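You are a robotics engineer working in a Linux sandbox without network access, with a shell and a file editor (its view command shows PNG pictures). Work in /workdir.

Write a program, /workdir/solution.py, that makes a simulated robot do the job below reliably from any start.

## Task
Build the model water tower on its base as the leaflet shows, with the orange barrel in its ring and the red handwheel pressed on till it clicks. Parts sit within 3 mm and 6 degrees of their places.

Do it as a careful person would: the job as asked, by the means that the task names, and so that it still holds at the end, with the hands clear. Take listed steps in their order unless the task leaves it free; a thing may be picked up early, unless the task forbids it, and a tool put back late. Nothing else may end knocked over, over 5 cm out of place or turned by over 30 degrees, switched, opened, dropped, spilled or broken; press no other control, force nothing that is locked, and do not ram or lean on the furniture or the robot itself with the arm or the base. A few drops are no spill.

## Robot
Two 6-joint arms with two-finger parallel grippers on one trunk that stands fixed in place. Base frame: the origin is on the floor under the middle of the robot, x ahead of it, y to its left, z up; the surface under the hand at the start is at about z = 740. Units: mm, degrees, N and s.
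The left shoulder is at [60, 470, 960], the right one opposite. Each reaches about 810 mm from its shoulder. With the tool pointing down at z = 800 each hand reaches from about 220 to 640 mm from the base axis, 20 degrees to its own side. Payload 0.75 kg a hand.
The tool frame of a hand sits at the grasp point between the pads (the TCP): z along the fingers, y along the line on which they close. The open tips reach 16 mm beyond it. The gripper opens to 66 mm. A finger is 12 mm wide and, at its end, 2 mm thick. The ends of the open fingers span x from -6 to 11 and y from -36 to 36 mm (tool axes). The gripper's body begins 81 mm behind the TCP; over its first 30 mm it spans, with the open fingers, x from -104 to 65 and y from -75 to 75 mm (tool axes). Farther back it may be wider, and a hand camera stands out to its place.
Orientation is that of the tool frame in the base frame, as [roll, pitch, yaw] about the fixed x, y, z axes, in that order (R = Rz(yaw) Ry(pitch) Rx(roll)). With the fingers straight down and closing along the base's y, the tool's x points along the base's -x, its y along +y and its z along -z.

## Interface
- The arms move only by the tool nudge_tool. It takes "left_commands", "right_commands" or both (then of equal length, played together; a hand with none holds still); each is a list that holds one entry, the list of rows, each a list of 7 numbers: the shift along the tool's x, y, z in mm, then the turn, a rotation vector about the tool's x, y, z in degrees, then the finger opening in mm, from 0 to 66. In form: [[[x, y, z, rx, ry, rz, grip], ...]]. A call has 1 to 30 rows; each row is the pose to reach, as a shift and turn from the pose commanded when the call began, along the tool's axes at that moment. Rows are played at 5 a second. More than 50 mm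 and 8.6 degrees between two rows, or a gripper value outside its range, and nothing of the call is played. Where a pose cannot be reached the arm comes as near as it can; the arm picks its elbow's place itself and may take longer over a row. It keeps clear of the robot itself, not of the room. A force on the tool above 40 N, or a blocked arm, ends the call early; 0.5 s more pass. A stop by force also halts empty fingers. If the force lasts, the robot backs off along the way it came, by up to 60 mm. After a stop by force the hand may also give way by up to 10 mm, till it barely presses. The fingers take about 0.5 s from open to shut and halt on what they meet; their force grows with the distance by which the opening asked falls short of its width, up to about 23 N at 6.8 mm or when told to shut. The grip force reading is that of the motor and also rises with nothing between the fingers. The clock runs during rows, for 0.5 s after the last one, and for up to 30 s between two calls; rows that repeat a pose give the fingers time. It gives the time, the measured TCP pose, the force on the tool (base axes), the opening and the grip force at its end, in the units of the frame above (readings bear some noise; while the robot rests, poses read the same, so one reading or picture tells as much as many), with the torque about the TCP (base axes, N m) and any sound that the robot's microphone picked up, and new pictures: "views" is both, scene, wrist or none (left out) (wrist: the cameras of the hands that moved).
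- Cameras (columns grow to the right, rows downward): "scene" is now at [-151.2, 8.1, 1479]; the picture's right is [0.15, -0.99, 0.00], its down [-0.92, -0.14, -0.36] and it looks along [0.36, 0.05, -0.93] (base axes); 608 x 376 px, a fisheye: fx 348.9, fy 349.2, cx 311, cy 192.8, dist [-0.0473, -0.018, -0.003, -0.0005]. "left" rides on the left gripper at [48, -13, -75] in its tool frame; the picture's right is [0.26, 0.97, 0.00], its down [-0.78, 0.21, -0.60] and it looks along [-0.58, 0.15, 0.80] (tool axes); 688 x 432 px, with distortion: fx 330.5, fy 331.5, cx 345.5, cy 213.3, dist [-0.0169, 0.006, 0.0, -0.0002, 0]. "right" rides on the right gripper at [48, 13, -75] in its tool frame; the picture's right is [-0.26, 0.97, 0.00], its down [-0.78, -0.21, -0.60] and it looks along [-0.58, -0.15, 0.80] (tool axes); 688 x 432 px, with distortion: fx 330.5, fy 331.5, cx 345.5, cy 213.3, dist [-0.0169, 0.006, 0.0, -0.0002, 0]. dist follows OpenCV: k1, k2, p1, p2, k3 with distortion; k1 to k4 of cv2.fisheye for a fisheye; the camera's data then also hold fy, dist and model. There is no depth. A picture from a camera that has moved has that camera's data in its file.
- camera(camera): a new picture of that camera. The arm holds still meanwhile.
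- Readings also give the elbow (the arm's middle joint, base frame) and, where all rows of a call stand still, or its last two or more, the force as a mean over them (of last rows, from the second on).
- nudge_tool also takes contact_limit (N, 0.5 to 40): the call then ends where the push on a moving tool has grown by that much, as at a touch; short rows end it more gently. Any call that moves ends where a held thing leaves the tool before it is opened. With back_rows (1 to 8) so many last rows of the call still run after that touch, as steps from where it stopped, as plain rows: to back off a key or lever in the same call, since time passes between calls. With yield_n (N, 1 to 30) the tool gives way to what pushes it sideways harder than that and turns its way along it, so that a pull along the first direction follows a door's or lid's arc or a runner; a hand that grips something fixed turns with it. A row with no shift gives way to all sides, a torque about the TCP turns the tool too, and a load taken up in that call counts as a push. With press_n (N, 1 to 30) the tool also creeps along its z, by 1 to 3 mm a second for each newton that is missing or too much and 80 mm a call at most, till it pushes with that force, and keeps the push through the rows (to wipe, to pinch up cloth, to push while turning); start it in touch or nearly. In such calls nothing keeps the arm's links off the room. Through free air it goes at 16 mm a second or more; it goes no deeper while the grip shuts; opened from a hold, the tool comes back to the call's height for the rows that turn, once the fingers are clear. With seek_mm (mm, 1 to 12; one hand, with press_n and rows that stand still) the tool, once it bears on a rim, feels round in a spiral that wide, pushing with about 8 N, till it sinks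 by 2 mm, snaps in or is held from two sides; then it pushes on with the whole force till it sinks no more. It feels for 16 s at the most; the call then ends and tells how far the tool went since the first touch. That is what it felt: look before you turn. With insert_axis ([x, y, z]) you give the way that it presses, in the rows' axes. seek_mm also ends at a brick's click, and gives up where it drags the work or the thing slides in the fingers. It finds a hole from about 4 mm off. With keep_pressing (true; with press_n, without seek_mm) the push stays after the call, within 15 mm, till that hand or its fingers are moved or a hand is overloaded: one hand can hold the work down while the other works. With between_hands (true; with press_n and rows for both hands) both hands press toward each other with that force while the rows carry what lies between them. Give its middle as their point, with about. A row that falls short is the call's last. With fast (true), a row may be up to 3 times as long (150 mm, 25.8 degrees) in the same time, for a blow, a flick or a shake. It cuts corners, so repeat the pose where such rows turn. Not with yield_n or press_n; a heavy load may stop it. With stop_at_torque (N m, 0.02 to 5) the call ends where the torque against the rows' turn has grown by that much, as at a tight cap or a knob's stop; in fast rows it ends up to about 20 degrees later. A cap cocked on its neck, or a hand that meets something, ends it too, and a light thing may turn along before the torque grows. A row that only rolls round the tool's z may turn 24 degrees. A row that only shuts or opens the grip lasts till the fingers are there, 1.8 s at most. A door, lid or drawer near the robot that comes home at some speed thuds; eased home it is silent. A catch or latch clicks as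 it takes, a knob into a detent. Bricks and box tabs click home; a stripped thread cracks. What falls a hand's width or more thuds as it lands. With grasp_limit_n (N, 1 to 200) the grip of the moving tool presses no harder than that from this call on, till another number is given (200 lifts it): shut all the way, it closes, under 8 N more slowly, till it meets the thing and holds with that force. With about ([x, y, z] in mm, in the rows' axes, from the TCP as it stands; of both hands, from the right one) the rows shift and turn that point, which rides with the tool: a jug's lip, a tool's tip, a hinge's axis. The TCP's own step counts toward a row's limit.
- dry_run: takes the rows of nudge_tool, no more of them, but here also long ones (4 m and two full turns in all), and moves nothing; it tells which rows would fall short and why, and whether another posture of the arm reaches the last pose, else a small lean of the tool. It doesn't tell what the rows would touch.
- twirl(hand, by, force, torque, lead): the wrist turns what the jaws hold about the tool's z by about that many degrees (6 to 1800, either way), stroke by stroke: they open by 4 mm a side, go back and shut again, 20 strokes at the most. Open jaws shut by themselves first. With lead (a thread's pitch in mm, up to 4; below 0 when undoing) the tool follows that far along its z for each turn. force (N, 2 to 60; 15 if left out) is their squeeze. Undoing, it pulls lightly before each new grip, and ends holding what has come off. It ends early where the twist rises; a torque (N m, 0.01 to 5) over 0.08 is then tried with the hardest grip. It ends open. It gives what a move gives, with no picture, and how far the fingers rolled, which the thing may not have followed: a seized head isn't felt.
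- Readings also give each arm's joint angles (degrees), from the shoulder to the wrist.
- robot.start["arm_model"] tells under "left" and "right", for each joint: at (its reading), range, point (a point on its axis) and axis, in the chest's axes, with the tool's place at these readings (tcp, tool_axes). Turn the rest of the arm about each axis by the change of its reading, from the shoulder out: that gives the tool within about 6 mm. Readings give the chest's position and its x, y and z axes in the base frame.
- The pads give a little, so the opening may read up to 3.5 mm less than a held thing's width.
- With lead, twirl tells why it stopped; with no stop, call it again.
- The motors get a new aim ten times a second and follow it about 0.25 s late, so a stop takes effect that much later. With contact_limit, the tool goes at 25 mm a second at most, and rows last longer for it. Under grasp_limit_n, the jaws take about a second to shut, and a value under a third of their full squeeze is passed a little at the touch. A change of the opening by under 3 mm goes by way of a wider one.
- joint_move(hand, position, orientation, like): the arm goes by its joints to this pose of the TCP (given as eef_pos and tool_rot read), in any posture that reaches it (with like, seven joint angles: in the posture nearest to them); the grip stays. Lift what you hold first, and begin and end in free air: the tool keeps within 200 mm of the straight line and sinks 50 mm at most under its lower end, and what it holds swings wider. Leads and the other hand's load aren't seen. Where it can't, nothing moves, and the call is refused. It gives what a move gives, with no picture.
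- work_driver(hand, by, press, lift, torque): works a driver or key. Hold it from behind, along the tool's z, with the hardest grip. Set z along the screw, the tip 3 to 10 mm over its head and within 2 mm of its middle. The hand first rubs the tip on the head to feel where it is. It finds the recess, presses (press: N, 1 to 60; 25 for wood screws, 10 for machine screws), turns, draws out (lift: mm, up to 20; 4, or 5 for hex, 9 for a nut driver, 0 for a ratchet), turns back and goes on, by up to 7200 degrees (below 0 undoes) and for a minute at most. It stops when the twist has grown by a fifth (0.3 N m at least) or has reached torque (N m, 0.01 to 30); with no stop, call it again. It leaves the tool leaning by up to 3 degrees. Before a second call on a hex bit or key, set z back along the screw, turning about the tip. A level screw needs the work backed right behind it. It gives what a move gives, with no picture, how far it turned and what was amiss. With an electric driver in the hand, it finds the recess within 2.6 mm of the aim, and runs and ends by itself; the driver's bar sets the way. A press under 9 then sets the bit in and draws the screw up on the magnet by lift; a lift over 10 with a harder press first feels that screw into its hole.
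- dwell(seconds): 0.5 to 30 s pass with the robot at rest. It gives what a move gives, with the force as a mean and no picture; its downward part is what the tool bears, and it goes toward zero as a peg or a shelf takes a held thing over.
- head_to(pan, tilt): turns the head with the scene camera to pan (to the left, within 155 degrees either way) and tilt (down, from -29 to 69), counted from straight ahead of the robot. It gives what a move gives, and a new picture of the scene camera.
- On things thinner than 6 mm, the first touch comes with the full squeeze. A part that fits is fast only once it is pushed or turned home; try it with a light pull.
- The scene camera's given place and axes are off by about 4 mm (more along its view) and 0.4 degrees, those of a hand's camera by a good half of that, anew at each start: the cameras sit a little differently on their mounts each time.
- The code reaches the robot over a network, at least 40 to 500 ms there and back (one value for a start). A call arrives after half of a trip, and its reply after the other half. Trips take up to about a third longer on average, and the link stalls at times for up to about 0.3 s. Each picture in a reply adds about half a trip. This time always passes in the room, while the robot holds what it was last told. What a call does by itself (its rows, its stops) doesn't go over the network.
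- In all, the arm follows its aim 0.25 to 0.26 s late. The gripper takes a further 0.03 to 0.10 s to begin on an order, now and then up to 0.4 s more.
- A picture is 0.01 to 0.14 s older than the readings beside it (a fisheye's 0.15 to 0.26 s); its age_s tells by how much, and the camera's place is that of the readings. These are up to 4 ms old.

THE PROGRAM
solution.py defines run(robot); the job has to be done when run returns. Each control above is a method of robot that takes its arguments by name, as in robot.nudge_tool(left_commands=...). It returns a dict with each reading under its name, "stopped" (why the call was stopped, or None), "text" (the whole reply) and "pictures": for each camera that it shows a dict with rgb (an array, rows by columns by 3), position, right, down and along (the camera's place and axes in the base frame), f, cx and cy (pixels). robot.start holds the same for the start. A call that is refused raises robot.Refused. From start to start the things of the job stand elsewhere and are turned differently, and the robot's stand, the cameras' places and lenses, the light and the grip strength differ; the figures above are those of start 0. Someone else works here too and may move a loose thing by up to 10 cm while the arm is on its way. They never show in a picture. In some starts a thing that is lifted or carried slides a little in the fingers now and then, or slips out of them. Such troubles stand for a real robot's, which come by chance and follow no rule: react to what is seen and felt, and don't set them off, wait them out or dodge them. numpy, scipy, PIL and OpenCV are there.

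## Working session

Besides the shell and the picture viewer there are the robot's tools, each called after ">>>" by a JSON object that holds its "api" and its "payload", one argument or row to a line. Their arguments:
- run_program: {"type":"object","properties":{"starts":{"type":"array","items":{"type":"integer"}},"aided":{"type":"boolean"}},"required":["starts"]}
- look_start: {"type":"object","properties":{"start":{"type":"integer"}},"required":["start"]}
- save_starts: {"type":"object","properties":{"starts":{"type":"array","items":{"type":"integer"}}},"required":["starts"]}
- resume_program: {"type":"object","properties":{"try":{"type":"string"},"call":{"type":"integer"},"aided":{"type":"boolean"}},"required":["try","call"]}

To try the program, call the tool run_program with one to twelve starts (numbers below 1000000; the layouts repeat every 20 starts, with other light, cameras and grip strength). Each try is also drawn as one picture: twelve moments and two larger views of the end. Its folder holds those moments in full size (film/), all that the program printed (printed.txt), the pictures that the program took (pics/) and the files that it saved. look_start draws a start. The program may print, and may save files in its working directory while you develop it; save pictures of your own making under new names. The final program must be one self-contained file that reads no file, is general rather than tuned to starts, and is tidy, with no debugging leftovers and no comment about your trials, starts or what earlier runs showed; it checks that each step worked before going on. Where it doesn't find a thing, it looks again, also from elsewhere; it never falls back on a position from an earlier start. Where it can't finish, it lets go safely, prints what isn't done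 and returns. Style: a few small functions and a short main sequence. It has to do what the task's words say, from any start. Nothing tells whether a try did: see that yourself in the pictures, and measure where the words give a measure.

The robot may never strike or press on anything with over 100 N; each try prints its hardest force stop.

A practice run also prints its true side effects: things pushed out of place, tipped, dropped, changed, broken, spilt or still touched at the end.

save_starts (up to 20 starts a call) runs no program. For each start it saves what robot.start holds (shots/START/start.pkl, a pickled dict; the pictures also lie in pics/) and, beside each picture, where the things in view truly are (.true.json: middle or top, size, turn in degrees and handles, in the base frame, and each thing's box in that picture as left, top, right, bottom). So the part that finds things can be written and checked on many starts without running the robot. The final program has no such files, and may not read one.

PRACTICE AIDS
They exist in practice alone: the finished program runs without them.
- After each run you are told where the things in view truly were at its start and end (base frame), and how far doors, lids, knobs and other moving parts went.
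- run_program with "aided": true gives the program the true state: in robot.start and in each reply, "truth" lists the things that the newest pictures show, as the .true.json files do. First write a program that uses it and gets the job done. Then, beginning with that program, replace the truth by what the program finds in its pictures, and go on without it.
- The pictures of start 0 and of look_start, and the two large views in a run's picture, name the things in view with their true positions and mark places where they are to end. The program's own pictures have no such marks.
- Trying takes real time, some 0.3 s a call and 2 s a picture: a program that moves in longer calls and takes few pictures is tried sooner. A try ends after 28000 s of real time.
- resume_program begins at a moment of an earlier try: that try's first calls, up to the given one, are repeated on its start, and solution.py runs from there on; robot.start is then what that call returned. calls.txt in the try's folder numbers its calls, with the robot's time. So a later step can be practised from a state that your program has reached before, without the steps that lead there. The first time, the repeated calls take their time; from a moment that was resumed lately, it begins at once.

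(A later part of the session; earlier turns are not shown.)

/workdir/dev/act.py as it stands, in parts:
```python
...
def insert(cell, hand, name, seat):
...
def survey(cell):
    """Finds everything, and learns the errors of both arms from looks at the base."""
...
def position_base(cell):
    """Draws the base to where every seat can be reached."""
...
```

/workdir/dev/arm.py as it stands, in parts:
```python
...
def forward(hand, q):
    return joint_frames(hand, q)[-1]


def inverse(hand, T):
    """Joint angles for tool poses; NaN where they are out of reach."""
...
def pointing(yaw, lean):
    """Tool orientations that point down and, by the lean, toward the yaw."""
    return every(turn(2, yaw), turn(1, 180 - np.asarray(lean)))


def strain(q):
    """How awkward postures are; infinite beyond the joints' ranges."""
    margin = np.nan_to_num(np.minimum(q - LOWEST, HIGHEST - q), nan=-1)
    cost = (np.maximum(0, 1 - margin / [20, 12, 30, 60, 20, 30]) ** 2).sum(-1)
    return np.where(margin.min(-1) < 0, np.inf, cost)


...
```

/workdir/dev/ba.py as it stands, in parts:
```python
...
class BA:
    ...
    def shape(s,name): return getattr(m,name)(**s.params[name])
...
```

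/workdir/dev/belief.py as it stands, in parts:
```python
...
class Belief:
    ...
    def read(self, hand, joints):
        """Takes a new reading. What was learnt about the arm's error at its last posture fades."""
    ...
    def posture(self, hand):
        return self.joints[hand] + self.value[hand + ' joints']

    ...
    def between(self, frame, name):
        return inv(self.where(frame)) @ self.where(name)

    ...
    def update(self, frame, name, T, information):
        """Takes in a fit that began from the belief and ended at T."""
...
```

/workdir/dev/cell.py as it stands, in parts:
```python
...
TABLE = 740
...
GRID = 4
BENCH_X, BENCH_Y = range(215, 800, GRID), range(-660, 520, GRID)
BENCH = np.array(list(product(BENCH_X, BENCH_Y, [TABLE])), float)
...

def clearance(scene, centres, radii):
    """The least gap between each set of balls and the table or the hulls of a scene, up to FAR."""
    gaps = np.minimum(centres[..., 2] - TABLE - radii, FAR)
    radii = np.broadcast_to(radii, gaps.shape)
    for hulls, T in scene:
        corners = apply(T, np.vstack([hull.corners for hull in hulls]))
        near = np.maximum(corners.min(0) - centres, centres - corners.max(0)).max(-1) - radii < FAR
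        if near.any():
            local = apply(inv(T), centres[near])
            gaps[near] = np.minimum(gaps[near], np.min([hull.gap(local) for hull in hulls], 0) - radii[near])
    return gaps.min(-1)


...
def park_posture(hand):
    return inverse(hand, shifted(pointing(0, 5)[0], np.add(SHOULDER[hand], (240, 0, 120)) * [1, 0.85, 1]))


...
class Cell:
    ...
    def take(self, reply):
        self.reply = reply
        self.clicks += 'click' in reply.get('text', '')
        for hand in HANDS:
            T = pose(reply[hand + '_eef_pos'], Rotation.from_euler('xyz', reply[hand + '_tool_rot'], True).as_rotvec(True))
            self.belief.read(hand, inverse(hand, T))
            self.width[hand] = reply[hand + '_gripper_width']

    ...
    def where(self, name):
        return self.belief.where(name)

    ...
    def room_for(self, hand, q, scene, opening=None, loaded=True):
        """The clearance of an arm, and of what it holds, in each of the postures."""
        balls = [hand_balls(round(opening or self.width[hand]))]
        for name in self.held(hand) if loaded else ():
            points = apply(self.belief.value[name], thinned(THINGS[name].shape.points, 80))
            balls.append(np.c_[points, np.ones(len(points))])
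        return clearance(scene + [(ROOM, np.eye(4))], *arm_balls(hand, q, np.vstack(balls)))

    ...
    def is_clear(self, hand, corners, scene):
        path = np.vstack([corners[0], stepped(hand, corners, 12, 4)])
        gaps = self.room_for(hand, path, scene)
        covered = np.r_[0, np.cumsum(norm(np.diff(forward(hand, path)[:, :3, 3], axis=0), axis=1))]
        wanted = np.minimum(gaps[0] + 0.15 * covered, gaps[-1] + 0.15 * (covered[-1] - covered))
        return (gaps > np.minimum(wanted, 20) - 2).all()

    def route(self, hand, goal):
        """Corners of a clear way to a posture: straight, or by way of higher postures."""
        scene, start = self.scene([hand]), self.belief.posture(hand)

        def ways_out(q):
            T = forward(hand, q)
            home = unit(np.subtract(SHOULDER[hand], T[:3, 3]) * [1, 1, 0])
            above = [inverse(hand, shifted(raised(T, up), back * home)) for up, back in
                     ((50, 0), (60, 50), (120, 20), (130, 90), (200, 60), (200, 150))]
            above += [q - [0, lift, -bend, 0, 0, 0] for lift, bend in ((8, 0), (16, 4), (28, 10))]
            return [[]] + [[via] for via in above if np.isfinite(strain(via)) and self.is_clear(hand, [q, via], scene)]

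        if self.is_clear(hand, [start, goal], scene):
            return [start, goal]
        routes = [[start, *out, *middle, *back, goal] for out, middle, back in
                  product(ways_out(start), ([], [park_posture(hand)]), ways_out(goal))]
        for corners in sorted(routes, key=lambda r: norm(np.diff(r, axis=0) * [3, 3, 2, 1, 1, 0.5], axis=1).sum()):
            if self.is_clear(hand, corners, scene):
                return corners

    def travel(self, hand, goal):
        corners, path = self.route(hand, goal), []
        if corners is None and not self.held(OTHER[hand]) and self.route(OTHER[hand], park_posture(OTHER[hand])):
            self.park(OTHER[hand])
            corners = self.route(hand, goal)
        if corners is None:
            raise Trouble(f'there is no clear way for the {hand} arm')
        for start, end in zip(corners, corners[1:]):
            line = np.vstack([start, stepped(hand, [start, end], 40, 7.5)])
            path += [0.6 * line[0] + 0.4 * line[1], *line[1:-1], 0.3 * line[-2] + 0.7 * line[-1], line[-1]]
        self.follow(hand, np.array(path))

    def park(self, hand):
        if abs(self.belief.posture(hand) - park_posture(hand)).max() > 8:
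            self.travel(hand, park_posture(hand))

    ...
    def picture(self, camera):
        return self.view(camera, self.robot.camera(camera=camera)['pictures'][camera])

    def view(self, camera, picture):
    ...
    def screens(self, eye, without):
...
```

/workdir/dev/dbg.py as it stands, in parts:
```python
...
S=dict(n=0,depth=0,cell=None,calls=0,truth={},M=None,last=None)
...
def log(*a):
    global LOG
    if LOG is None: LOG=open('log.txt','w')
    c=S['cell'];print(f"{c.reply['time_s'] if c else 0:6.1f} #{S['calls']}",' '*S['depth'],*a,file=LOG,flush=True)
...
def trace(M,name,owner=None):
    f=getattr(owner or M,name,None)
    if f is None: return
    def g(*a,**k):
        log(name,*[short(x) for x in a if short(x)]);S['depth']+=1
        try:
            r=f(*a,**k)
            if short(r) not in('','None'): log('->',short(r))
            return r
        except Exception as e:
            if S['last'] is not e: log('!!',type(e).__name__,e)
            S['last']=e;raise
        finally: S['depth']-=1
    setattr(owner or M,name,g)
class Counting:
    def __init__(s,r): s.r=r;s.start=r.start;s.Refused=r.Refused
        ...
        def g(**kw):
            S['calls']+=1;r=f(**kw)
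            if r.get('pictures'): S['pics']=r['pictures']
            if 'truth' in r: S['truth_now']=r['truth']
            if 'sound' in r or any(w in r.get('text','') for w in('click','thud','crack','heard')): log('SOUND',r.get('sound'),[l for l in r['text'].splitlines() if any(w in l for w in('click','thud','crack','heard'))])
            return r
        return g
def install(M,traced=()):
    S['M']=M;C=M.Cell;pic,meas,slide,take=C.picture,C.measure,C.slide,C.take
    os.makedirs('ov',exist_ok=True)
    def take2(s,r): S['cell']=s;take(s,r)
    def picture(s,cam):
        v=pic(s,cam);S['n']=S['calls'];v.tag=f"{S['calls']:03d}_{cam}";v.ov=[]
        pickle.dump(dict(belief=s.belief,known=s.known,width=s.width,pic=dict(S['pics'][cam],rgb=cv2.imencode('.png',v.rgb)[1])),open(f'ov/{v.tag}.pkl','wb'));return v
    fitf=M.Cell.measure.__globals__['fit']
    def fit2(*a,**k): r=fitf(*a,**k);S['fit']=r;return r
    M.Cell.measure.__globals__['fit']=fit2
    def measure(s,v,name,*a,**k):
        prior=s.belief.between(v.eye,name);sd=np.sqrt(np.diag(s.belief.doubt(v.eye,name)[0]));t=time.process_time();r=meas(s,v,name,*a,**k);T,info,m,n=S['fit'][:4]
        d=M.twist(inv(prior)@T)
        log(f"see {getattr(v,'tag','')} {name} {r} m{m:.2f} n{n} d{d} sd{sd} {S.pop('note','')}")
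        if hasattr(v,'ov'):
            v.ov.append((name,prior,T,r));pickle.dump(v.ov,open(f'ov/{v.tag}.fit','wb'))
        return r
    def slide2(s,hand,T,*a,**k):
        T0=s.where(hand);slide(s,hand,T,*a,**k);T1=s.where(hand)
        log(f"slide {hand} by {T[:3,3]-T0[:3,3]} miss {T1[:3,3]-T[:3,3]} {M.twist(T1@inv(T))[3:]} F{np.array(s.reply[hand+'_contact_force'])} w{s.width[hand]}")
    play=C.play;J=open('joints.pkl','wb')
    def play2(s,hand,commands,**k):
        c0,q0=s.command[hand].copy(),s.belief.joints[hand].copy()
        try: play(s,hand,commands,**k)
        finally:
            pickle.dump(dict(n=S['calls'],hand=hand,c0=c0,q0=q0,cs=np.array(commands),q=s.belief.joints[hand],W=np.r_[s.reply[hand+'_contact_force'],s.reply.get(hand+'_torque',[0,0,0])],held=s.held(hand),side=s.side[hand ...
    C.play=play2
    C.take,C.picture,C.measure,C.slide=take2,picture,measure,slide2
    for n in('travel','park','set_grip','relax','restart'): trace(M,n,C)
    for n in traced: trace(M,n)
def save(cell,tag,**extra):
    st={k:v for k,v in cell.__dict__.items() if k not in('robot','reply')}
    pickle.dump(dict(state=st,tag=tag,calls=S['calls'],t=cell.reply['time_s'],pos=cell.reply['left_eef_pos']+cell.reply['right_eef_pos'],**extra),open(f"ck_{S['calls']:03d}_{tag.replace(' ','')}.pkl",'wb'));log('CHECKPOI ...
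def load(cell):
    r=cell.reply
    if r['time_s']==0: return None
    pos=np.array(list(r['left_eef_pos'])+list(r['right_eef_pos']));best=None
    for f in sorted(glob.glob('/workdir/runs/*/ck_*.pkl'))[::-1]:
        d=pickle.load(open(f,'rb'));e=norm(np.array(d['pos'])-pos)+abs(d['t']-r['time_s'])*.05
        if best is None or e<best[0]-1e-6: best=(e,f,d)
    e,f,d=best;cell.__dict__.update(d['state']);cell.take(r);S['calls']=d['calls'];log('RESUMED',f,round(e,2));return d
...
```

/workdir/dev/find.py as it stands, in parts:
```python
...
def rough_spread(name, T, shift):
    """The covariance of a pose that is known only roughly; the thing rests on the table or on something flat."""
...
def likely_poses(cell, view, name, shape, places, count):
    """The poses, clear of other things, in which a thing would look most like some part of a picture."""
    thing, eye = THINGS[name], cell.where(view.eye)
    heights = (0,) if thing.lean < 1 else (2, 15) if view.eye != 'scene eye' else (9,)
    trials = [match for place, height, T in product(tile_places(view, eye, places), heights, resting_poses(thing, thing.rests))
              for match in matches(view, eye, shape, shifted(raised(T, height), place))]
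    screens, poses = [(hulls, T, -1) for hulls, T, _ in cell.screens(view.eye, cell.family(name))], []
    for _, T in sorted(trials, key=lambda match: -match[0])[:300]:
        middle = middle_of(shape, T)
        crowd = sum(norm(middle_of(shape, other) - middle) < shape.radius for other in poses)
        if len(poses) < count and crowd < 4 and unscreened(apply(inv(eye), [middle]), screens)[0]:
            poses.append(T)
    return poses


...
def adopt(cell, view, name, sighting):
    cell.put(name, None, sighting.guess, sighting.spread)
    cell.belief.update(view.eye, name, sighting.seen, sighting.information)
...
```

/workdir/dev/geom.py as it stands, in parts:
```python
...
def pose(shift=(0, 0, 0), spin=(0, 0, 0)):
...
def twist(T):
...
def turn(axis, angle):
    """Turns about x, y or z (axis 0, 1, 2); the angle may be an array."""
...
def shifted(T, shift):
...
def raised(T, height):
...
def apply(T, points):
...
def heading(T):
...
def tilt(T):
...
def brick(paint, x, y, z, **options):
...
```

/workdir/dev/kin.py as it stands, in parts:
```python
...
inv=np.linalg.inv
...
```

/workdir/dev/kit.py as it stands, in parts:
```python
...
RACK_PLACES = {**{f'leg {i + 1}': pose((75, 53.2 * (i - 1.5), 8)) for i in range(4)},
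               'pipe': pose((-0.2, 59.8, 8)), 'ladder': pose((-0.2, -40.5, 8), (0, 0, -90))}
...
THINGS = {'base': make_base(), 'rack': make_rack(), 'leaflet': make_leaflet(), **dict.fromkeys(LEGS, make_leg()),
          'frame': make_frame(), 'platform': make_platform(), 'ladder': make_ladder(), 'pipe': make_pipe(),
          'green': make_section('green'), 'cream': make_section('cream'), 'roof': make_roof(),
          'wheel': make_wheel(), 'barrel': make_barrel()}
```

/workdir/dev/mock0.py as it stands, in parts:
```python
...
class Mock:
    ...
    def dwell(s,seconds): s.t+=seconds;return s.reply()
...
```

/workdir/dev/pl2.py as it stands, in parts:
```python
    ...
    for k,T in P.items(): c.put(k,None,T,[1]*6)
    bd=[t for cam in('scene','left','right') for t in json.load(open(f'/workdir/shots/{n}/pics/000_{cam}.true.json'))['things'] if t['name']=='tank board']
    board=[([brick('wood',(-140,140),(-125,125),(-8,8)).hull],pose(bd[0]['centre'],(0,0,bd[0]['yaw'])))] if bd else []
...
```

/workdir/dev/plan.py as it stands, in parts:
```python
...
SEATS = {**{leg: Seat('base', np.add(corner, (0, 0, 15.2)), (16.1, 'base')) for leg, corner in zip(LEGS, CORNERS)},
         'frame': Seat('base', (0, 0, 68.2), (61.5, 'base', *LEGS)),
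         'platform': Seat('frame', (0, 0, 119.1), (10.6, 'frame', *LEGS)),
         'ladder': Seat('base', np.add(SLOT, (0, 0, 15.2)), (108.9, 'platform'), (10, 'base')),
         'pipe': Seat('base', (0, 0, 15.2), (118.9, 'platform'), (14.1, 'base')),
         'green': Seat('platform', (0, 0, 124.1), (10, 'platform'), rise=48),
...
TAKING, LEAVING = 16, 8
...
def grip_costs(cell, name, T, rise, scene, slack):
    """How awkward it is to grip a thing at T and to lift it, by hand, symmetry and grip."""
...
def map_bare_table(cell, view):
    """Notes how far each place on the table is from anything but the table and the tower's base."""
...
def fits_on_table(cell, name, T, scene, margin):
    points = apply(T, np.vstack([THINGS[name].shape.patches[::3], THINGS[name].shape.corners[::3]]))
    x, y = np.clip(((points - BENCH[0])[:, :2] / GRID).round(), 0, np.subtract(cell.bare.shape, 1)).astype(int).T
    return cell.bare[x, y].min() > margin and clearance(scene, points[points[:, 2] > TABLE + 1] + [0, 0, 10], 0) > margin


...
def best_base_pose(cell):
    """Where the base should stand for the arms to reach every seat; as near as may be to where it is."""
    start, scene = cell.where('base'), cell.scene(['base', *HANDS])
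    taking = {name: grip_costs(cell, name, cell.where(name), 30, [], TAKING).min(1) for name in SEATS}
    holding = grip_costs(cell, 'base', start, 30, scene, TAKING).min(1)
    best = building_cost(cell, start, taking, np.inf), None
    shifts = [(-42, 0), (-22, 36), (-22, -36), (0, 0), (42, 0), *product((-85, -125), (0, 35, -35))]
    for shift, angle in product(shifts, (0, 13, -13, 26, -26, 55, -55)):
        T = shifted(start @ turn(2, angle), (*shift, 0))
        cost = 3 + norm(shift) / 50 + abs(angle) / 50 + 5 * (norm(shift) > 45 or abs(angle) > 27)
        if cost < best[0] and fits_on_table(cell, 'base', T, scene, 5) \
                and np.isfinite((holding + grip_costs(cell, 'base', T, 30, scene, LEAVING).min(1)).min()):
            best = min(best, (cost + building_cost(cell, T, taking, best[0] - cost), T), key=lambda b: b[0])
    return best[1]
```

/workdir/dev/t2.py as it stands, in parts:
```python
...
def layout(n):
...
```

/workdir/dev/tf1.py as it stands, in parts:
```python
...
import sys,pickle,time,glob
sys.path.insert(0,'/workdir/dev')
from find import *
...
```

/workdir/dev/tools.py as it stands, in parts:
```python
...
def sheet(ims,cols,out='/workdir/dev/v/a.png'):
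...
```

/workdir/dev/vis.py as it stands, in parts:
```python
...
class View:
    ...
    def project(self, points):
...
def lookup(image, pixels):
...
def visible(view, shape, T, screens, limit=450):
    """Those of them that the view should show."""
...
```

```bash
cd /workdir/dev; cat > main1.py <<'E'
import sys
sys.path.insert(0,'/workdir/dev')
import act,dbg
from act import *
def run(robot,only=None,move=True):
    dbg.install(act,['find','confirm','pick','let_go','sink','pass_gate','watch','carry','put_down','press_home','insert','transfer','install','position_base'])
    cell=Cell(dbg.Counting(robot));ck=dbg.load(cell);done=ck['done'] if ck else []
    try:
        if not ck: act.survey(cell);dbg.save(cell,'survey',done=done)
        if move and 'base' not in done: act.position_base(cell);done.append('base');dbg.save(cell,'base',done=done)
        for name in only or SEATS:
            if name in done: continue
            act.install(cell,name);done.append(name);cell.take(cell.robot.dwell(seconds=.5));dbg.save(cell,name,done=done)
        for h in HANDS: cell.park(h)
    except Trouble as e: print('GAVE UP:',e)
    print('done',len(done),'cpu',round(dbg.time.process_time()))
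E
python3 - <<'E'
s=open('/workdir/dev/dbg.py').read()
s=s.replace('''def install(M,traced=()):
    S['M']=M;''','''def mods(): return [sys.modules[m] for m in('cell','find','plan','act') if m in sys.modules]
def install(M,traced=()):
    if S['M']: return
    S['M']=M;''')
s=s.replace("    setattr(owner or M,name,g)\n","    for o in [owner] if owner else mods():\n        if hasattr(o,name): setattr(o,name,g)\n")
s=s.replace('''    def picture(s,cam):
        v=pic(s,cam);''','''    def picture(s,cam,p):
        v=pic(s,cam,p);''').replace("pic,meas,slide,take=C.picture,","pic,meas,slide,take=C.view,").replace("dict(S['pics'][cam],rgb=","dict(p,rgb=").replace("C.take,C.picture,C.measure","C.take,C.view,C.measure")
s=s.replace("    for n in('travel','park'","""    sight=M.sightings
    def sightings(cell,v,name,*a,**k):
        t=time.process_time();r=sight(cell,v,name,*a,**k);eye=cell.where(v.eye);D=sys.modules['find'].DEV
        log(f"sight {v.tag} {name}",*[f"{x.score:.2f}{np.round(D.get(x.score,[0])[:3],2).tolist()}@{(eye@x.seen)[:3,3].round().astype(int).tolist()}" for x in r[:3]],f'{time.process_time()-t:.1f}s')
        if r: v.ov.append((name,inv(eye)@r[0].guess,r[0].seen,r[0].score>.17));pickle.dump(v.ov,open(f'ov/{v.tag}.fit','wb'))
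        return r
    planf=M.plan_move
    def plan_move(cell,name,seat,*a):
        t=time.process_time();m=planf(cell,name,seat,*a);T=m.seat.where(cell)
        log(f"plan {name} {m.hand} lean {180-M.tilt(m.grip.tool):.0f} w{m.grip.width} from {cell.where(name)[:3,3]} {M.heading(cell.where(name)):.0f} tilt {M.tilt(cell.where(name)):.0f} to {'seat' if m.seat is seat else 'STOP'} {T[:3,3]} {M.heading(T):.0f} {time.process_time()-t:.1f}s");return m
    seated=M.is_seated
    def is_seated(cell,name):
        e=M.twist(inv(M.SEATS[name].where(cell))@cell.where(name));r=seated(cell,name)
        if norm(e[:3])<30: log('seated',name,r,e)
        return r
    for o in mods():
        for k,f in dict(sightings=sightings,plan_move=plan_move,is_seated=is_seated).items():
            if hasattr(o,k): setattr(o,k,f)
    for n in('travel','park'""")
s=s.replace("'travel','park','set_grip','relax','restart'","'travel','relax','restart'")
s=s.replace("    C.play=play2\n","""    C.play=play2;sg=C.set_grip
    def set_grip(s,hand,o):
        if o!=s.grip[hand]: sg(s,hand,o);log('grip',hand,o,'->',s.width[hand])
    C.set_grip=set_grip
""")
open('/workdir/dev/dbg.py','w').write(s)
E
cat > mk.py <<'E'
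# dry run on the kinematic mock, with perfect sight: mk.py N
import sys,os,time,json
sys.path.insert(0,'/workdir/dev');n=int(sys.argv[1]);os.makedirs(f'/tmp/mk{n}',exist_ok=True);os.chdir(f'/tmp/mk{n}')
import cell,find,plan,act,main1,mock0,dbg,t2
from act import *
P=t2.layout(n);P.setdefault('wheel',pose((450,400,740)));P.setdefault('barrel',pose((450,440,740)));P['leaflet']=pose((770,0,740),(0,0,-89))
for k,T in dict(platform=(600,-380),frame=(580,-220),green=(360,-245),cream=(476,-506),roof=(364,-386)).items(): P.setdefault(k,pose((*T,745)))
if 'rack' not in P: P['rack']=pose((455,240,740));P.update({k:P['rack']@T for k,T in RACK_PLACES.items()})
bd=[t for cam in('scene','left','right') for t in json.load(open(f'/workdir/shots/{n}/pics/000_{cam}.true.json'))['things'] if t['name']=='tank board']
m=mock0.Mock(n);H={}
def true(name): return forward(H[name][0],m.q[H[name][0]])@H[name][1] if name in H else P[name]
def grip(s,h,g):
    T=forward(h,s.q[h]);mine=[k for k in H if H[k][0]==h]
    if g==0 and not mine:
        k=m.picking;H[k]=(h,inv(T)@P[k]);s.g[h]=m.w-1
    elif g>0:
        for k in mine:
            W=true(k);del H[k];P[k]=raised(W,3 if k!='wheel' else 0) if W[2,3]>745 or k in RACK_PLACES else raised(W,740-W[2,3])
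            if k in SEATS and norm((W-P['base']@SEATS[k].place)[:2,3])<3: P[k]=raised(W,(P['base']@SEATS[k].place)[2,3]-W[2,3])
        s.g[h]=g
    if 'wheel' in H and true('wheel')[2,3]<769 and norm((true('wheel')-P['base']@SEATS['wheel'].place)[:2,3])<3: dbg.S['cell'].clicks=1
mock0.Mock.grip=grip
def nearest(name,T): 
    c=true(name)@THINGS[name].symmetries;return c[norm(twist(inv(T)@c),axis=1).argmin()]
def eye_of(c,v): return c.where(v.eye) if v.eye=='scene eye' else forward(v.eye[:-4],m.q[v.eye[:-4]])@MOUNT[v.eye[:-4]]
def measure(c,v,name,strict=False):
    prior=c.belief.between(v.eye,name);k=len(visible(v,THINGS[name].shape,prior,c.screens(v.eye,[name])));T=inv(eye_of(c,v))@nearest(name,c.where(name));dbg.S['fit']=(T,0,.6,k)
    if k<30: return None
    c.belief.update(v.eye,name,T,np.eye(6)*30);return True
Cell.measure=measure;Cell.measure_mount=lambda *a:None
def sightings(c,v,name,*a,**k): return [Sighting(.5,true(name),rough_spread(name,true(name),5),inv(eye_of(c,v))@true(name),np.eye(6))]
def map_bare(c,v):
    sc=[(THINGS[k].hulls,P[k]) for k in P if k!='base']+[([brick('wood',(-140,140),(-125,125),(-8,8)).hull],pose(b['centre'],(0,0,b['yaw']))) for b in bd[:1]]
    pts=(BENCH+[0,0,5])[:,None];bare=np.min([h.gap(apply(inv(T),pts[:,0])) for hs,T in sc for h in hs],0)>1
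    c.bare=GRID*cv2.distanceTransform(np.pad((bare&(BENCH[:,0]>240)).reshape(len(BENCH_X),-1).astype(np.uint8),1),cv2.DIST_L2,3)[1:-1,1:-1]
p=act.pick
def pick(c,h,name,g,*a): m.w,m.picking=g.width,name;return p(c,h,name,g,*a)
act.pick=pick;act.map_bare_table=map_bare
for o in(find,plan,act): o.sightings=sightings
class Light(View):
    def __init__(s,p,eye):
        s.rgb,s.eye=p['rgb'][:8,:8],eye;s.focal=np.array([p['f'],p['fy']]);s.centre=np.array([p['cx'],p['cy']]);s.dist,s.fisheye=p['dist'],p['model']=='fisheye';s.size=np.array(p['rgb'].shape[1::-1]);s.white=0
    def balance(s,p): pass
cell.View=Light
main1.run(m);L=open('log.txt').read().splitlines()
print(n,'sim',round(m.t),'calls',m.calls,'pics',m.npics,*[w[3][:3]+w[-1][:0]+('~' if 'STOP' in w else '')+':'+[x for x in w if x in HANDS][0][0]+w[w.index('lean')+1] for w in map(str.split,L) if w[2]=='plan'])
E
export OMP_NUM_THREADS=1; time (python3 mk.py 1 & python3 mk.py 3; wait)
```

```text
there is no way to grip the platform; trying again
there is no way to grip the platform; trying again
there is no way to grip the platform; trying again
there is no way to grip the platform; trying again
there is no way to grip the platform; trying again
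there is no way to grip the platform; trying again
there is no way to grip the platform; trying again
there is no way to grip the platform; trying again
there is no way to grip the platform; trying again
there is no way to grip the platform; trying again
GAVE UP: the platform could not be fitted
done 6 cpu 31
1 sim 418 calls 183 pics 102 bas:l30 leg:l20 leg:l10 leg:l30 leg:l20 fra:r30
there is no way to grip the wheel; trying again
there is no way to grip the wheel; trying again
there is no way to grip the wheel; trying again
there is no way to grip the wheel; trying again
there is no way to grip the wheel; trying again
there is no way to grip the wheel; trying again
there is no way to grip the wheel; trying again
there is no way to grip the wheel; trying again
there is no way to grip the wheel; trying again
there is no way to grip the wheel; trying again
GAVE UP: the wheel could not be fitted
done 12 cpu 45
3 sim 663 calls 297 pics 158 leg:l10 leg:l30 leg:l30 leg:l60 fra:r0 pla:r0 lad:l30 pip:l40 gre:r0 cre:r10 roo:r10
real	0m45.449s
user	1m15.366s
sys	0m0.635s
```

```bash
cd /workdir/dev; cat > sub.py <<'E'
def sub(f,*pairs):
    f='/workdir/dev/'+f;s=open(f).read()
    for a,b in pairs:
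        assert a in s,(f,a)
        s=s.replace(a,b)
    open(f,'w').write(s)
E
python3 - <<'E'
from sub import sub
sub('cell.py',("def clearance(scene, centres, radii):","def clearance(scene, centres, radii, floor=TABLE):"),("centres[..., 2] - TABLE - radii","centres[..., 2] - floor - radii"))
sub('plan.py',("clearance(scene, points[points[:, 2] > TABLE + 1] + [0, 0, 10], 0) > margin","clearance(scene, points, 0, floor=0) > margin"))
E
export OMP_NUM_THREADS=1; time (seq 0 19 | xargs -P2 -I{} sh -c 'python3 mk.py {} 2>&1 | uniq | tail -4 | tr "\n" " "; echo')
```

```text
there is no clear way for the left arm; trying again done 14 cpu 40 0 sim 878 calls 445 pics 206 leg:l10 leg:l30 leg:l10 leg:l20 fra:r0 pla:r10 lad:l20 pip:l30 gre:r10 cre:r10 roo:r20 whe:l30 whe:l30 whe:l30 whe:l30 whe:l30 whe:l30 whe:l30 whe:l30 whe:l40 bar:l40 
there is no clear way for the right arm; trying again GAVE UP: the wheel could not be fitted done 12 cpu 55 1 sim 1032 calls 494 pics 210 bas:l30 leg:l20 leg:l10 leg:l30 leg:l20 fra:r30 pla~:r0 pla:l20 lad:l30 pip:l30 gre:r30 cre:r30 roo:r40 whe~:l0 whe:r50 whe:r50 whe:r50 whe:r50 whe:r50 whe:r50 whe:r50 whe:r50 whe:r50 
there is no clear way for the left arm; trying again done 14 cpu 38 2 sim 808 calls 389 pics 182 bas:r10 leg:l30 leg:l40 leg:l20 leg:l40 fra:r0 pla:r10 lad:l30 pip:l40 gre:r10 cre:r20 roo:r20 whe:r30 bar:l50 bar:l50 bar:l50 bar:l50 
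there is no clear way for the right arm; trying again GAVE UP: the wheel could not be fitted done 12 cpu 32 4 sim 684 calls 317 pics 164 bas:l30 leg:l10 leg:l10 leg:l30 leg:l20 fra:r20 pla:r20 lad:l30 pip:l30 gre:r20 cre:r20 roo:r30 whe:r40 whe:r40 whe:r40 whe:r40 whe:r40 whe:r40 whe:r40 whe:r40 whe:r40 whe:r40 
there is no clear way for the left arm; trying again done 14 cpu 92 3 sim 993 calls 474 pics 212 leg:l10 leg:l30 leg:l30 leg:l60 fra:r0 pla:r0 lad:l30 pip:l40 gre:r0 cre:r10 roo:r10 whe~:l10 whe~:l10 whe~:l10 whe~:l10 whe~:l10 whe~:l10 whe~:l10 whe~:l0 whe~:r0 whe:r30 bar:l60 
done 14 cpu 26 6 sim 727 calls 333 pics 164 leg:l10 leg:l20 leg:l20 leg:l40 fra:r0 pla:r10 lad:l20 pip:l30 gre:r20 cre:r20 roo:r20 whe~:l0 whe:r30 bar:l50 
done 14 cpu 24 7 sim 762 calls 354 pics 170 bas:r30 leg:l20 leg:l40 leg:l30 leg:l50 fra:r30 pla:r30 lad:l30 pip:l40 gre:r30 cre:r30 roo:r40 whe~:l0 whe:r30 bar:l30 
there is no way to grip the ladder; trying again GAVE UP: the ladder could not be fitted done 7 cpu 102 5 sim 506 calls 222 pics 117 bas:r30 leg:l40 leg:l40 leg:l30 leg:l20 fra:r20 pla~:r10 pla:r30 
done 14 cpu 16 9 sim 665 calls 313 pics 158 leg:l20 leg:l30 leg:l40 leg:l50 fra:r20 pla:r20 lad:l30 pip:l40 gre:r20 cre:r30 roo:r30 whe:r30 bar:l30 
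done 14 cpu 31 8 sim 736 calls 350 pics 170 bas:l20 leg:l30 leg:l10 leg:l20 leg:l10 fra:r0 pla:r20 lad:l40 pip:l30 gre:r20 cre:r20 roo:r20 whe:l40 bar~:l0 bar:r30 
done 14 cpu 29 10 sim 748 calls 351 pics 170 bas:r10 leg:l10 leg:l20 leg:l30 leg:l40 fra:r0 pla:r10 lad:l30 pip:l40 gre:r10 cre:r10 roo:r20 whe~:l0 whe:r30 bar:l30 
the barrel is nowhere to be seen; trying again GAVE UP: the barrel could not be fitted done 13 cpu 44 11 sim 987 calls 443 pics 251 bas:r30 leg:l30 leg:l40 leg:l20 leg:l40 fra:r20 pla~:r10 pla:r30 lad:l30 pip:l40 gre:r30 cre:r30 roo:r30 whe:r30 bar:l50 
done 14 cpu 27 12 sim 693 calls 329 pics 164 leg:l30 leg:l10 leg:l20 leg:l10 fra:r0 pla:r10 lad:l40 pip:l30 gre:r20 cre:r20 roo:r20 whe:l40 bar~:l0 bar:r30 
done 14 cpu 19 13 sim 718 calls 334 pics 164 bas:r0 leg:l10 leg:l20 leg:l0 leg:l20 fra:r0 pla:r0 lad:l10 pip:l20 gre:r0 cre:r10 roo:r10 whe:l30 bar:l60 
there is no clear way for the left arm; trying again GAVE UP: the wheel could not be fitted done 12 cpu 37 14 sim 939 calls 461 pics 204 bas:r30 leg:l20 leg:l30 leg:l20 leg:l40 fra:r30 pla:r30 lad:l20 pip:l40 gre:r30 cre:r30 roo:r40 whe:l40 whe:l40 whe:l40 whe:l40 whe:l50 whe:l40 whe:l50 whe:l40 whe:l40 whe:l50 
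the barrel is nowhere to be seen; trying again GAVE UP: the barrel could not be fitted done 13 cpu 42 15 sim 1022 calls 441 pics 254 leg:l10 leg:l30 leg:l30 leg:l50 fra:r0 pla:r10 lad:l30 pip:l30 gre:r20 cre:r20 roo:r20 whe~:l20 whe:r30 bar:l50 
done 14 cpu 17 16 sim 644 calls 311 pics 158 leg:l10 leg:l30 leg:l30 leg:l50 fra:r20 pla:r30 lad:l30 pip:l40 gre:r30 cre:r30 roo:r30 whe:r30 bar:l30 
done 14 cpu 28 18 sim 756 calls 353 pics 170 bas:r10 leg:l20 leg:l10 leg:l30 leg:l20 fra:r0 pla:r20 lad:l40 pip:l30 gre:r20 cre:r20 roo:r20 whe~:l10 whe:r40 bar:l30 
there is no clear way for the left arm; trying again done 14 cpu 36 17 sim 749 calls 363 pics 176 bas:r30 leg:l20 leg:l40 leg:l20 leg:l40 fra:r30 pla:r30 lad:l20 pip:l40 gre:r30 cre:r30 roo:r40 whe:l30 bar:l50 bar:l50 bar:l50 
done 14 cpu 22 19 sim 705 calls 330 pics 164 leg:l20 leg:l10 leg:l30 leg:l30 fra:r20 pla:r20 lad:l30 pip:l30 gre:r20 cre:r30 roo:r30 whe~:l0 whe:r40 bar:l30 
real	6m36.032s
user	12m34.801s
sys	0m5.981s
```

```bash
cd /workdir/dev; grep -n -A45 'plan barrel' /tmp/mk11/log.txt | grep -v 'slide' | cut -c1-150 | head -40; grep -n 'plan base' /tmp/mk*/log.txt | cut -c1-150
```

```text
837: 693.7 #478    plan barrel left lean 50 w21.5 from [627. 312. 751.] 90 tilt 90 to seat [569.9  52.9 755.1] -149 0.1s
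838- 693.7 #478    pick left barrel [ 21.5 0] 30
839- 693.7 #478     travel right
840- 697.6 #479     travel left
841- 701.9 #481     see 481_left barrel True m0.60 n114 d[ 0.  -0.1 -0.1 -0.1 -0.   0. ] sd[1.8 2.1 1.6 1.8 2.5 0.2] 
842- 703.2 #482     grip left 38 -> 38.0
844- 704.9 #484     see 484_left barrel True m0.60 n106 d[-0.   0.1  0.1  0.   0.  -0. ] sd[0.3 0.3 0.3 0.2 0.2 0.1] 
846- 707.5 #486     grip left 0 -> 20.5
848- 709.2 #488     see 488_left barrel True m0.60 n87 d[-0.  -0.  -0.1 -0.   0.   0. ] sd[0.7 1.3 1.  2.4 1.3 1.2] 
849- 709.2 #488    insert left barrel
850- 709.2 #488     carry left barrel
851- 709.2 #488      travel left
852- 715.1 #489     watch left barrel 5.5
853- 715.1 #489      travel right
854- 721.7 #491      grip right 66 -> 66.0
855- 721.7 #491     pass_gate left barrel [5.5 base] 2
856- 721.7 #493      see 492_left base True m0.60 n263 d[ 0. -0.  0.  0. -0. -0.] sd[0.9 0.9 0.5 0.1 0.1 0.5] 
857- 721.7 #493      see 493_right base True m0.60 n450 d[-0.   0.   0.1 -0.   0.1  0. ] sd[0.7 0.6 0.5 0.1 0.1 0.2] 
858- 721.7 #493      see 492_left barrel True m0.60 n87 d[ 0.  0. -0. -0.  0.  0.] sd[0.5 1.  0.7 1.7 0.9 0.9] 
859- 721.7 #493      see 493_right barrel True m0.60 n64 d[ 0. -0.  0. -0.  0.  0.] sd[0.3 0.4 0.4 0.2 0.2 0.2] 
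861- 723.2 #496      see 495_left base True m0.60 n268 d[ 0. -0. -0. -0.  0.  0.] sd[0.3 0.3 0.3 0.1 0.1 0.2] 
862- 723.2 #496      see 496_right base True m0.60 n450 d[-0.  0. -0. -0.  0. -0.] sd[0.2 0.2 0.2 0.1 0.1 0.1] 
863- 723.2 #496      see 495_left barrel True m0.60 n87 d[-0.  0. -0.  0. -0. -0.] sd[0.5 0.9 0.7 1.7 0.9 0.9] 
864- 723.2 #496      see 496_right barrel True m0.60 n65 d[-0.  0.  0. -0. -0. -0.] sd[0.3 0.3 0.3 0.2 0.2 0.2] 
866- 724.1 #497      sink left barrel 2
868- 725.4 #498      sink left barrel 2
870- 726.5 #499     let_go left
871- 726.5 #499      relax left
872- 728.7 #501      grip left 30 -> 30.0
874- 730.8 #503     see 503_right base True m0.60 n450 d[-0.  0. -0. -0.  0. -0.] sd[0.7 0.7 0.2 0.1 0.1 0.5] 
875- 730.8 #503     see 503_right barrel True m0.60 n82 d[  0.   -0.  -31.8  -0.    0.    0. ] sd[1.  1.1 3.  2.  2.  2. ] 
876- 730.8 #504     see 504_left base True m0.60 n384 d[-0.  -0.   0.1  0.   0.   0. ] sd[0.4 0.4 0.4 0.1 0.1 0.2] 
877- 730.8 #504     see 504_left barrel None m0.60 n0 d[-0.  -0.  -0.1  0.  -0.   0. ] sd[0.3 0.3 0.3 0.2 0.2 0.2] 
878- 730.8 #504    -> True
879- 730.8 #504   find barrel
880- 730.8 #504    confirm barrel
881- 730.8 #504     -> False
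882- 730.8 #504    travel left
/tmp/mk1/log.txt:104: 137.7 #72    plan base left lean 30 w21 from [530.6  33.  739.4] 3 tilt 0 to seat [488.6  33.  739.4] -23 0.1s
/tmp/mk10/log.txt:106: 145.9 #74    plan base right lean 10 w21 from [465.  -92.9 739.5] -89 tilt 0 to seat [443.  -56.9 739.5] -76 0.1s
/tmp/mk11/log.txt:105: 143.7 #74    plan base right lean 30 w21 from [546.7 -50.9 739.5] -175 tilt 0 to seat [524.7 -14.9 739.5] -149 0.0s
/tmp/mk13/log.txt:105: 138.2 #73    plan base right lean 0 w21 from [340.  -25.9 739.6] 180 tilt 0 to seat [382.  -25.9 739.6] 180 0.2s
/tmp/mk14/log.txt:105: 151.5 #74    plan base right lean 30 w21 from [533.9 -27.5 739.5] -93 tilt 0 to seat [511.9   8.5 739.5] -119 0.1s
/tmp/mk17/log.txt:104: 133.8 #73    plan base right lean 30 w21 from [547.2 -34.9 739.4] -178 tilt 0 to seat [525.2   1.1 739.4] -152 0.0s
/tmp/mk18/log.txt:104: 141.4 #73    plan base right lean 10 w21 from [467.  -50.2 739.5] 1 tilt 0 to seat [445.  -14.2 739.5] -25 0.1s
/tmp/mk2/log.txt:107: 149.9 #76    plan base right lean 10 w21 from [508.  -97.  739.5] 180 tilt 0 to seat [486.  -61.  739.5] -154 0.1s
/tmp/mk4/log.txt:104: 142.7 #74    plan base left lean 30 w21 from [499.1   3.  739.5] -8 tilt 0 to seat [457.1   3.  739.5] -34 0.1s
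/tmp/mk5/log.txt:105: 138.4 #73    plan base right lean 30 w21 from [547.7 -46.8 739.5] 170 tilt 0 to seat [525.7 -10.8 739.5] 115 0.1s
/tmp/mk7/log.txt:106: 145.8 #75    plan base right lean 30 w21 from [543.   -8.6 739.6] -87 tilt 0 to seat [543.   -8.6 739.6] -113 0.0s
/tmp/mk8/log.txt:104: 129.1 #72    plan base left lean 20 w21 from [484.3   6.5 739.5] 20 tilt 0 to seat [442.3   6.5 739.5] 46 0.1s
```

```bash
cd /workdir/dev; python3 - <<'E'
from sub import sub
s=open('cell.py').read()
a,b=s.index("    def route(self, hand, goal):"),s.index("    def travel(self, hand, goal):")
s=s[:a]+'''    def ways_out(self, hand, q, scene):
        """Postures in the open, above or behind a given one, that can be reached from it in a straight line."""
        T = forward(hand, q)
        ways = np.vstack([(0, 0, 1), -T[:3, 2], -pointing(np.arange(0, 360, 45), 45)[:, :3, 2]])
        vias = np.vstack([inverse(hand, shifted([T] * len(ways), size * ways)) for size in (45, 110, 190)])
        vias = np.vstack([vias, q - [(0, 8, 0, 0, 0, 0), (0, 16, -4, 0, 0, 0), (0, 28, -10, 0, 0, 0)]])
        vias = vias[np.isfinite(strain(vias))]
        return [[via] for via in vias if self.room_for(hand, via, scene) > 18 and self.is_clear(hand, [q, via], scene)]

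    def route(self, hand, goal):
        """Corners of a clear way to a posture, if there is one: straight, or by way of postures in the open."""
        scene, start = self.scene([hand]), self.belief.posture(hand)
        if self.is_clear(hand, [start, goal], scene):
            return [start, goal]
        routes = [[start, *out, *middle, *back, goal] for out, middle, back in
                  product([[], *self.ways_out(hand, start, scene)], ([], [park_posture(hand)]), [[], *self.ways_out(hand, goal, scene)])]
        blocked = set()
        for corners in sorted(routes, key=lambda r: norm(np.diff(r, axis=0) * [3, 3, 2, 1, 1, 0.5], axis=1).sum()):
            for leg in zip(map(tuple, corners), map(tuple, corners[1:])):
                if leg in blocked or not self.is_clear(hand, np.array(leg), scene):
                    blocked.add(leg)
                    break
            else:
                return corners

'''+s[b:]
open('cell.py','w').write(s)
sub('plan.py',("""    taking = {name: grip_costs(cell, name, cell.where(name), 30, [], TAKING).min(1) for name in SEATS}
""","""    taking = {name: grip_costs(cell, name, cell.where(name), 30, cell.scene(['base', *HANDS, *list(SEATS)[:i + 1]]), TAKING).min(1)
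              for i, name in enumerate(SEATS)}
"""))
sub('mk.py',("W=true(k);del H[k];","W=true(k);W=(W@THINGS[k].symmetries)[(W@THINGS[k].symmetries)[:,2,2].round(2).argmax()];del H[k];"))
E
export OMP_NUM_THREADS=1; time (echo 0 1 2 3 4 5 11 14 15 17 | tr ' ' '\n' | xargs -P2 -I{} sh -c 'python3 mk.py {} 2>&1 | uniq | tail -4 | tr "\n" " "; echo')
```

```text
done 14 cpu 25 0 sim 640 calls 311 pics 158 leg:l10 leg:l30 leg:l10 leg:l20 fra:r0 pla:r10 lad:l20 pip:l30 gre:r10 cre:r10 roo:r20 whe:l30 bar:l40 
done 14 cpu 45 1 sim 771 calls 363 pics 176 bas:l30 leg:l20 leg:l10 leg:l30 leg:l20 fra:r30 pla~:r0 pla:l20 lad:l30 pip:l30 gre:r30 cre:r30 roo:r40 whe~:l0 whe:r50 bar:l30 
done 14 cpu 33 2 sim 710 calls 334 pics 164 bas:r10 leg:l30 leg:l40 leg:l20 leg:l40 fra:r0 pla:r10 lad:l30 pip:l40 gre:r10 cre:r20 roo:r20 whe:r30 bar:l50 
done 14 cpu 32 4 sim 691 calls 329 pics 164 bas:l30 leg:l10 leg:l10 leg:l30 leg:l20 fra:r20 pla:r20 lad:l30 pip:l30 gre:r20 cre:r20 roo:r30 whe:r40 bar:l30 
done 14 cpu 49 3 sim 752 calls 335 pics 164 leg:l10 leg:l30 leg:l30 leg:l60 fra:r0 pla:r0 lad:l30 pip:l40 gre:r0 cre:r10 roo:r10 whe~:l10 whe:r40 bar:l60 
done 14 cpu 39 11 sim 742 calls 350 pics 170 bas:r30 leg:l30 leg:l40 leg:l20 leg:l40 fra:r20 pla~:r10 pla:r30 lad:l30 pip:l40 gre:r30 cre:r30 roo:r30 whe:r30 bar:l50 
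done 14 cpu 32 14 sim 724 calls 332 pics 164 bas:r30 leg:l20 leg:l30 leg:l20 leg:l40 fra:r30 pla:r30 lad:l20 pip:l40 gre:r30 cre:r30 roo:r40 whe:l40 bar:l30 
there is no way to grip the ladder; trying again GAVE UP: the ladder could not be fitted done 7 cpu 103 5 sim 574 calls 243 pics 123 leg~:l40 leg:l60 leg~:l40 leg:r40 leg:l30 leg:l60 fra:r20 pla~:r10 pla:r30 
done 14 cpu 37 15 sim 736 calls 335 pics 164 leg:l10 leg:l30 leg:l30 leg:l50 fra:r0 pla:r10 lad:l30 pip:l30 gre:r20 cre:r20 roo:r20 whe~:l20 whe:r30 bar:l50 
done 14 cpu 40 17 sim 683 calls 331 pics 164 bas:r30 leg:l20 leg:l40 leg:l20 leg:l40 fra:r30 pla:r30 lad:l20 pip:l40 gre:r30 cre:r30 roo:r40 whe:l30 bar:l50 
real	3m59.292s
user	7m11.527s
sys	0m3.025s
```

```bash
cd /workdir/dev; python3 - <<'E'
from sub import sub
sub('plan.py',("""    shifts = [(-42, 0), (-22, 36), (-22, -36), (0, 0), (42, 0), *product((-85, -125), (0, 35, -35))]
    for shift, angle in product(shifts, (0, 13, -13, 26, -26, 55, -55)):
        T = shifted(start @ turn(2, angle), (*shift, 0))
        cost = 3 + norm(shift) / 50 + abs(angle) / 50 + 5 * (norm(shift) > 45 or abs(angle) > 27)
""","""    shifts = [(0, 0), (-42, 0), (42, 0), *product([-22, -85, -125, -160], (0, 18, 36, -18, -36))]
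    moves = [(3 + norm(shift) / 50 + abs(angle) / 40 + 5 * (norm(shift) > 45 or abs(angle) > 27), shift, angle)
             for shift, angle in product(shifts, (0, 13, -13, 26, -26, 55, -55, 85, -85))]
    for cost, shift, angle in sorted(moves):
        T = shifted(start @ turn(2, angle), (*shift, 0))
"""))
E
export OMP_NUM_THREADS=1; time (echo 5 1 | tr ' ' '\n' | xargs -P2 -I{} sh -c 'python3 mk.py {} 2>&1 | uniq | tail -4 | tr "\n" " "; echo'); grep 'plan base' /tmp/mk{5,1}/log.txt | cut -c1-150
cat > tb.py <<'E'
# bare-table maps on real scene pictures
import sys,glob
from act import *
import mock0
from tools import loadpic,sheet
ims=[]
for arg in sys.argv[1:]:
    c=Cell(mock0.Mock(0));p=[p for p in map(loadpic,sorted(glob.glob(f'/workdir/runs/{arg}/pics/*scene.png'))) if -.8<p['along'][2]<-.68 and abs(p['along'][1])<.1][0]
    v=c.view('scene',p);adopt(c,v,'base',sightings(c,v,'base')[0]);map_bare_table(c,v)
    px=v.project(apply(inv(c.where(v.eye)),BENCH)).reshape(len(BENCH_X),-1,2);im=lookup(v.rgb,px)[::-1,::-1,::-1].copy();im=cv2.resize(im,None,fx=2,fy=2)
    m=cv2.resize((c.bare>0)[::-1,::-1].astype(np.uint8),None,fx=2,fy=2);cv2.drawContours(im,cv2.findContours(m,cv2.RETR_LIST,cv2.CHAIN_APPROX_NONE)[0],-1,(255,255,0));ims.append(im)
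sheet(ims,2)
E
python3 tb.py 010_start{3,9,13} 007_start{0,1,6,12,15}
```

```text
done 14 cpu 37 5 sim 789 calls 353 pics 170 bas:r40 leg:l20 leg:l40 leg:l30 leg:l50 fra:r20 pla:r30 lad:l30 pip:l40 gre:r30 cre:r30 roo:r30 whe~:l0 whe:r30 bar:l30 
done 14 cpu 58 1 sim 681 calls 327 pics 164 bas:l30 leg:l20 leg:l10 leg:l10 leg:l0 fra:r0 pla:r10 lad:l30 pip:l10 gre:r10 cre:r10 roo:r20 whe:l30 bar:l30 
/tmp/mk5/log.txt: 138.4 #73    plan base right lean 40 w21 from [547.7 -46.8 739.5] 170 tilt 0 to seat [525.7 -10.8 739.5] -105 0.0s
/tmp/mk1/log.txt: 137.7 #72    plan base left lean 30 w21 from [530.6  33.  739.4] 3 tilt 0 to seat [370.6  15.  739.4] 29 0.2s
real	1m4.028s
user	1m33.966s
sys	0m0.706s
```

View /workdir/dev/v/a.png

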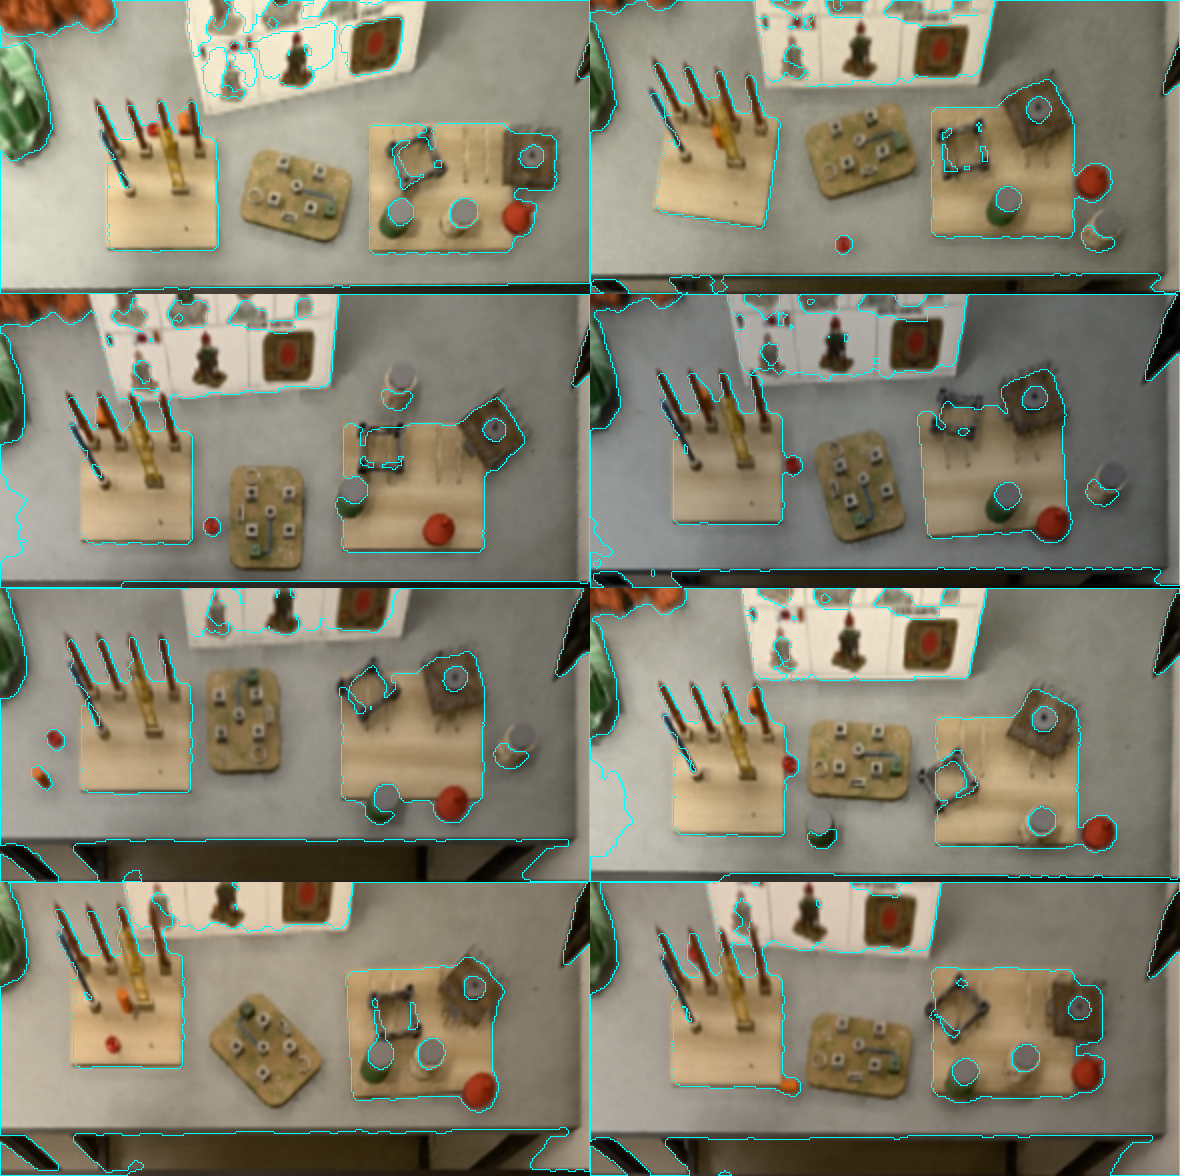

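```bash
cd /workdir; cat > solution.py <<'E'
import os,sys
os.environ['OMP_NUM_THREADS']='1';sys.path.insert(0,'/workdir/dev')
import main1
def run(robot): main1.run(robot,only=['wheel','barrel'])
E
```

```text
(no output)
```

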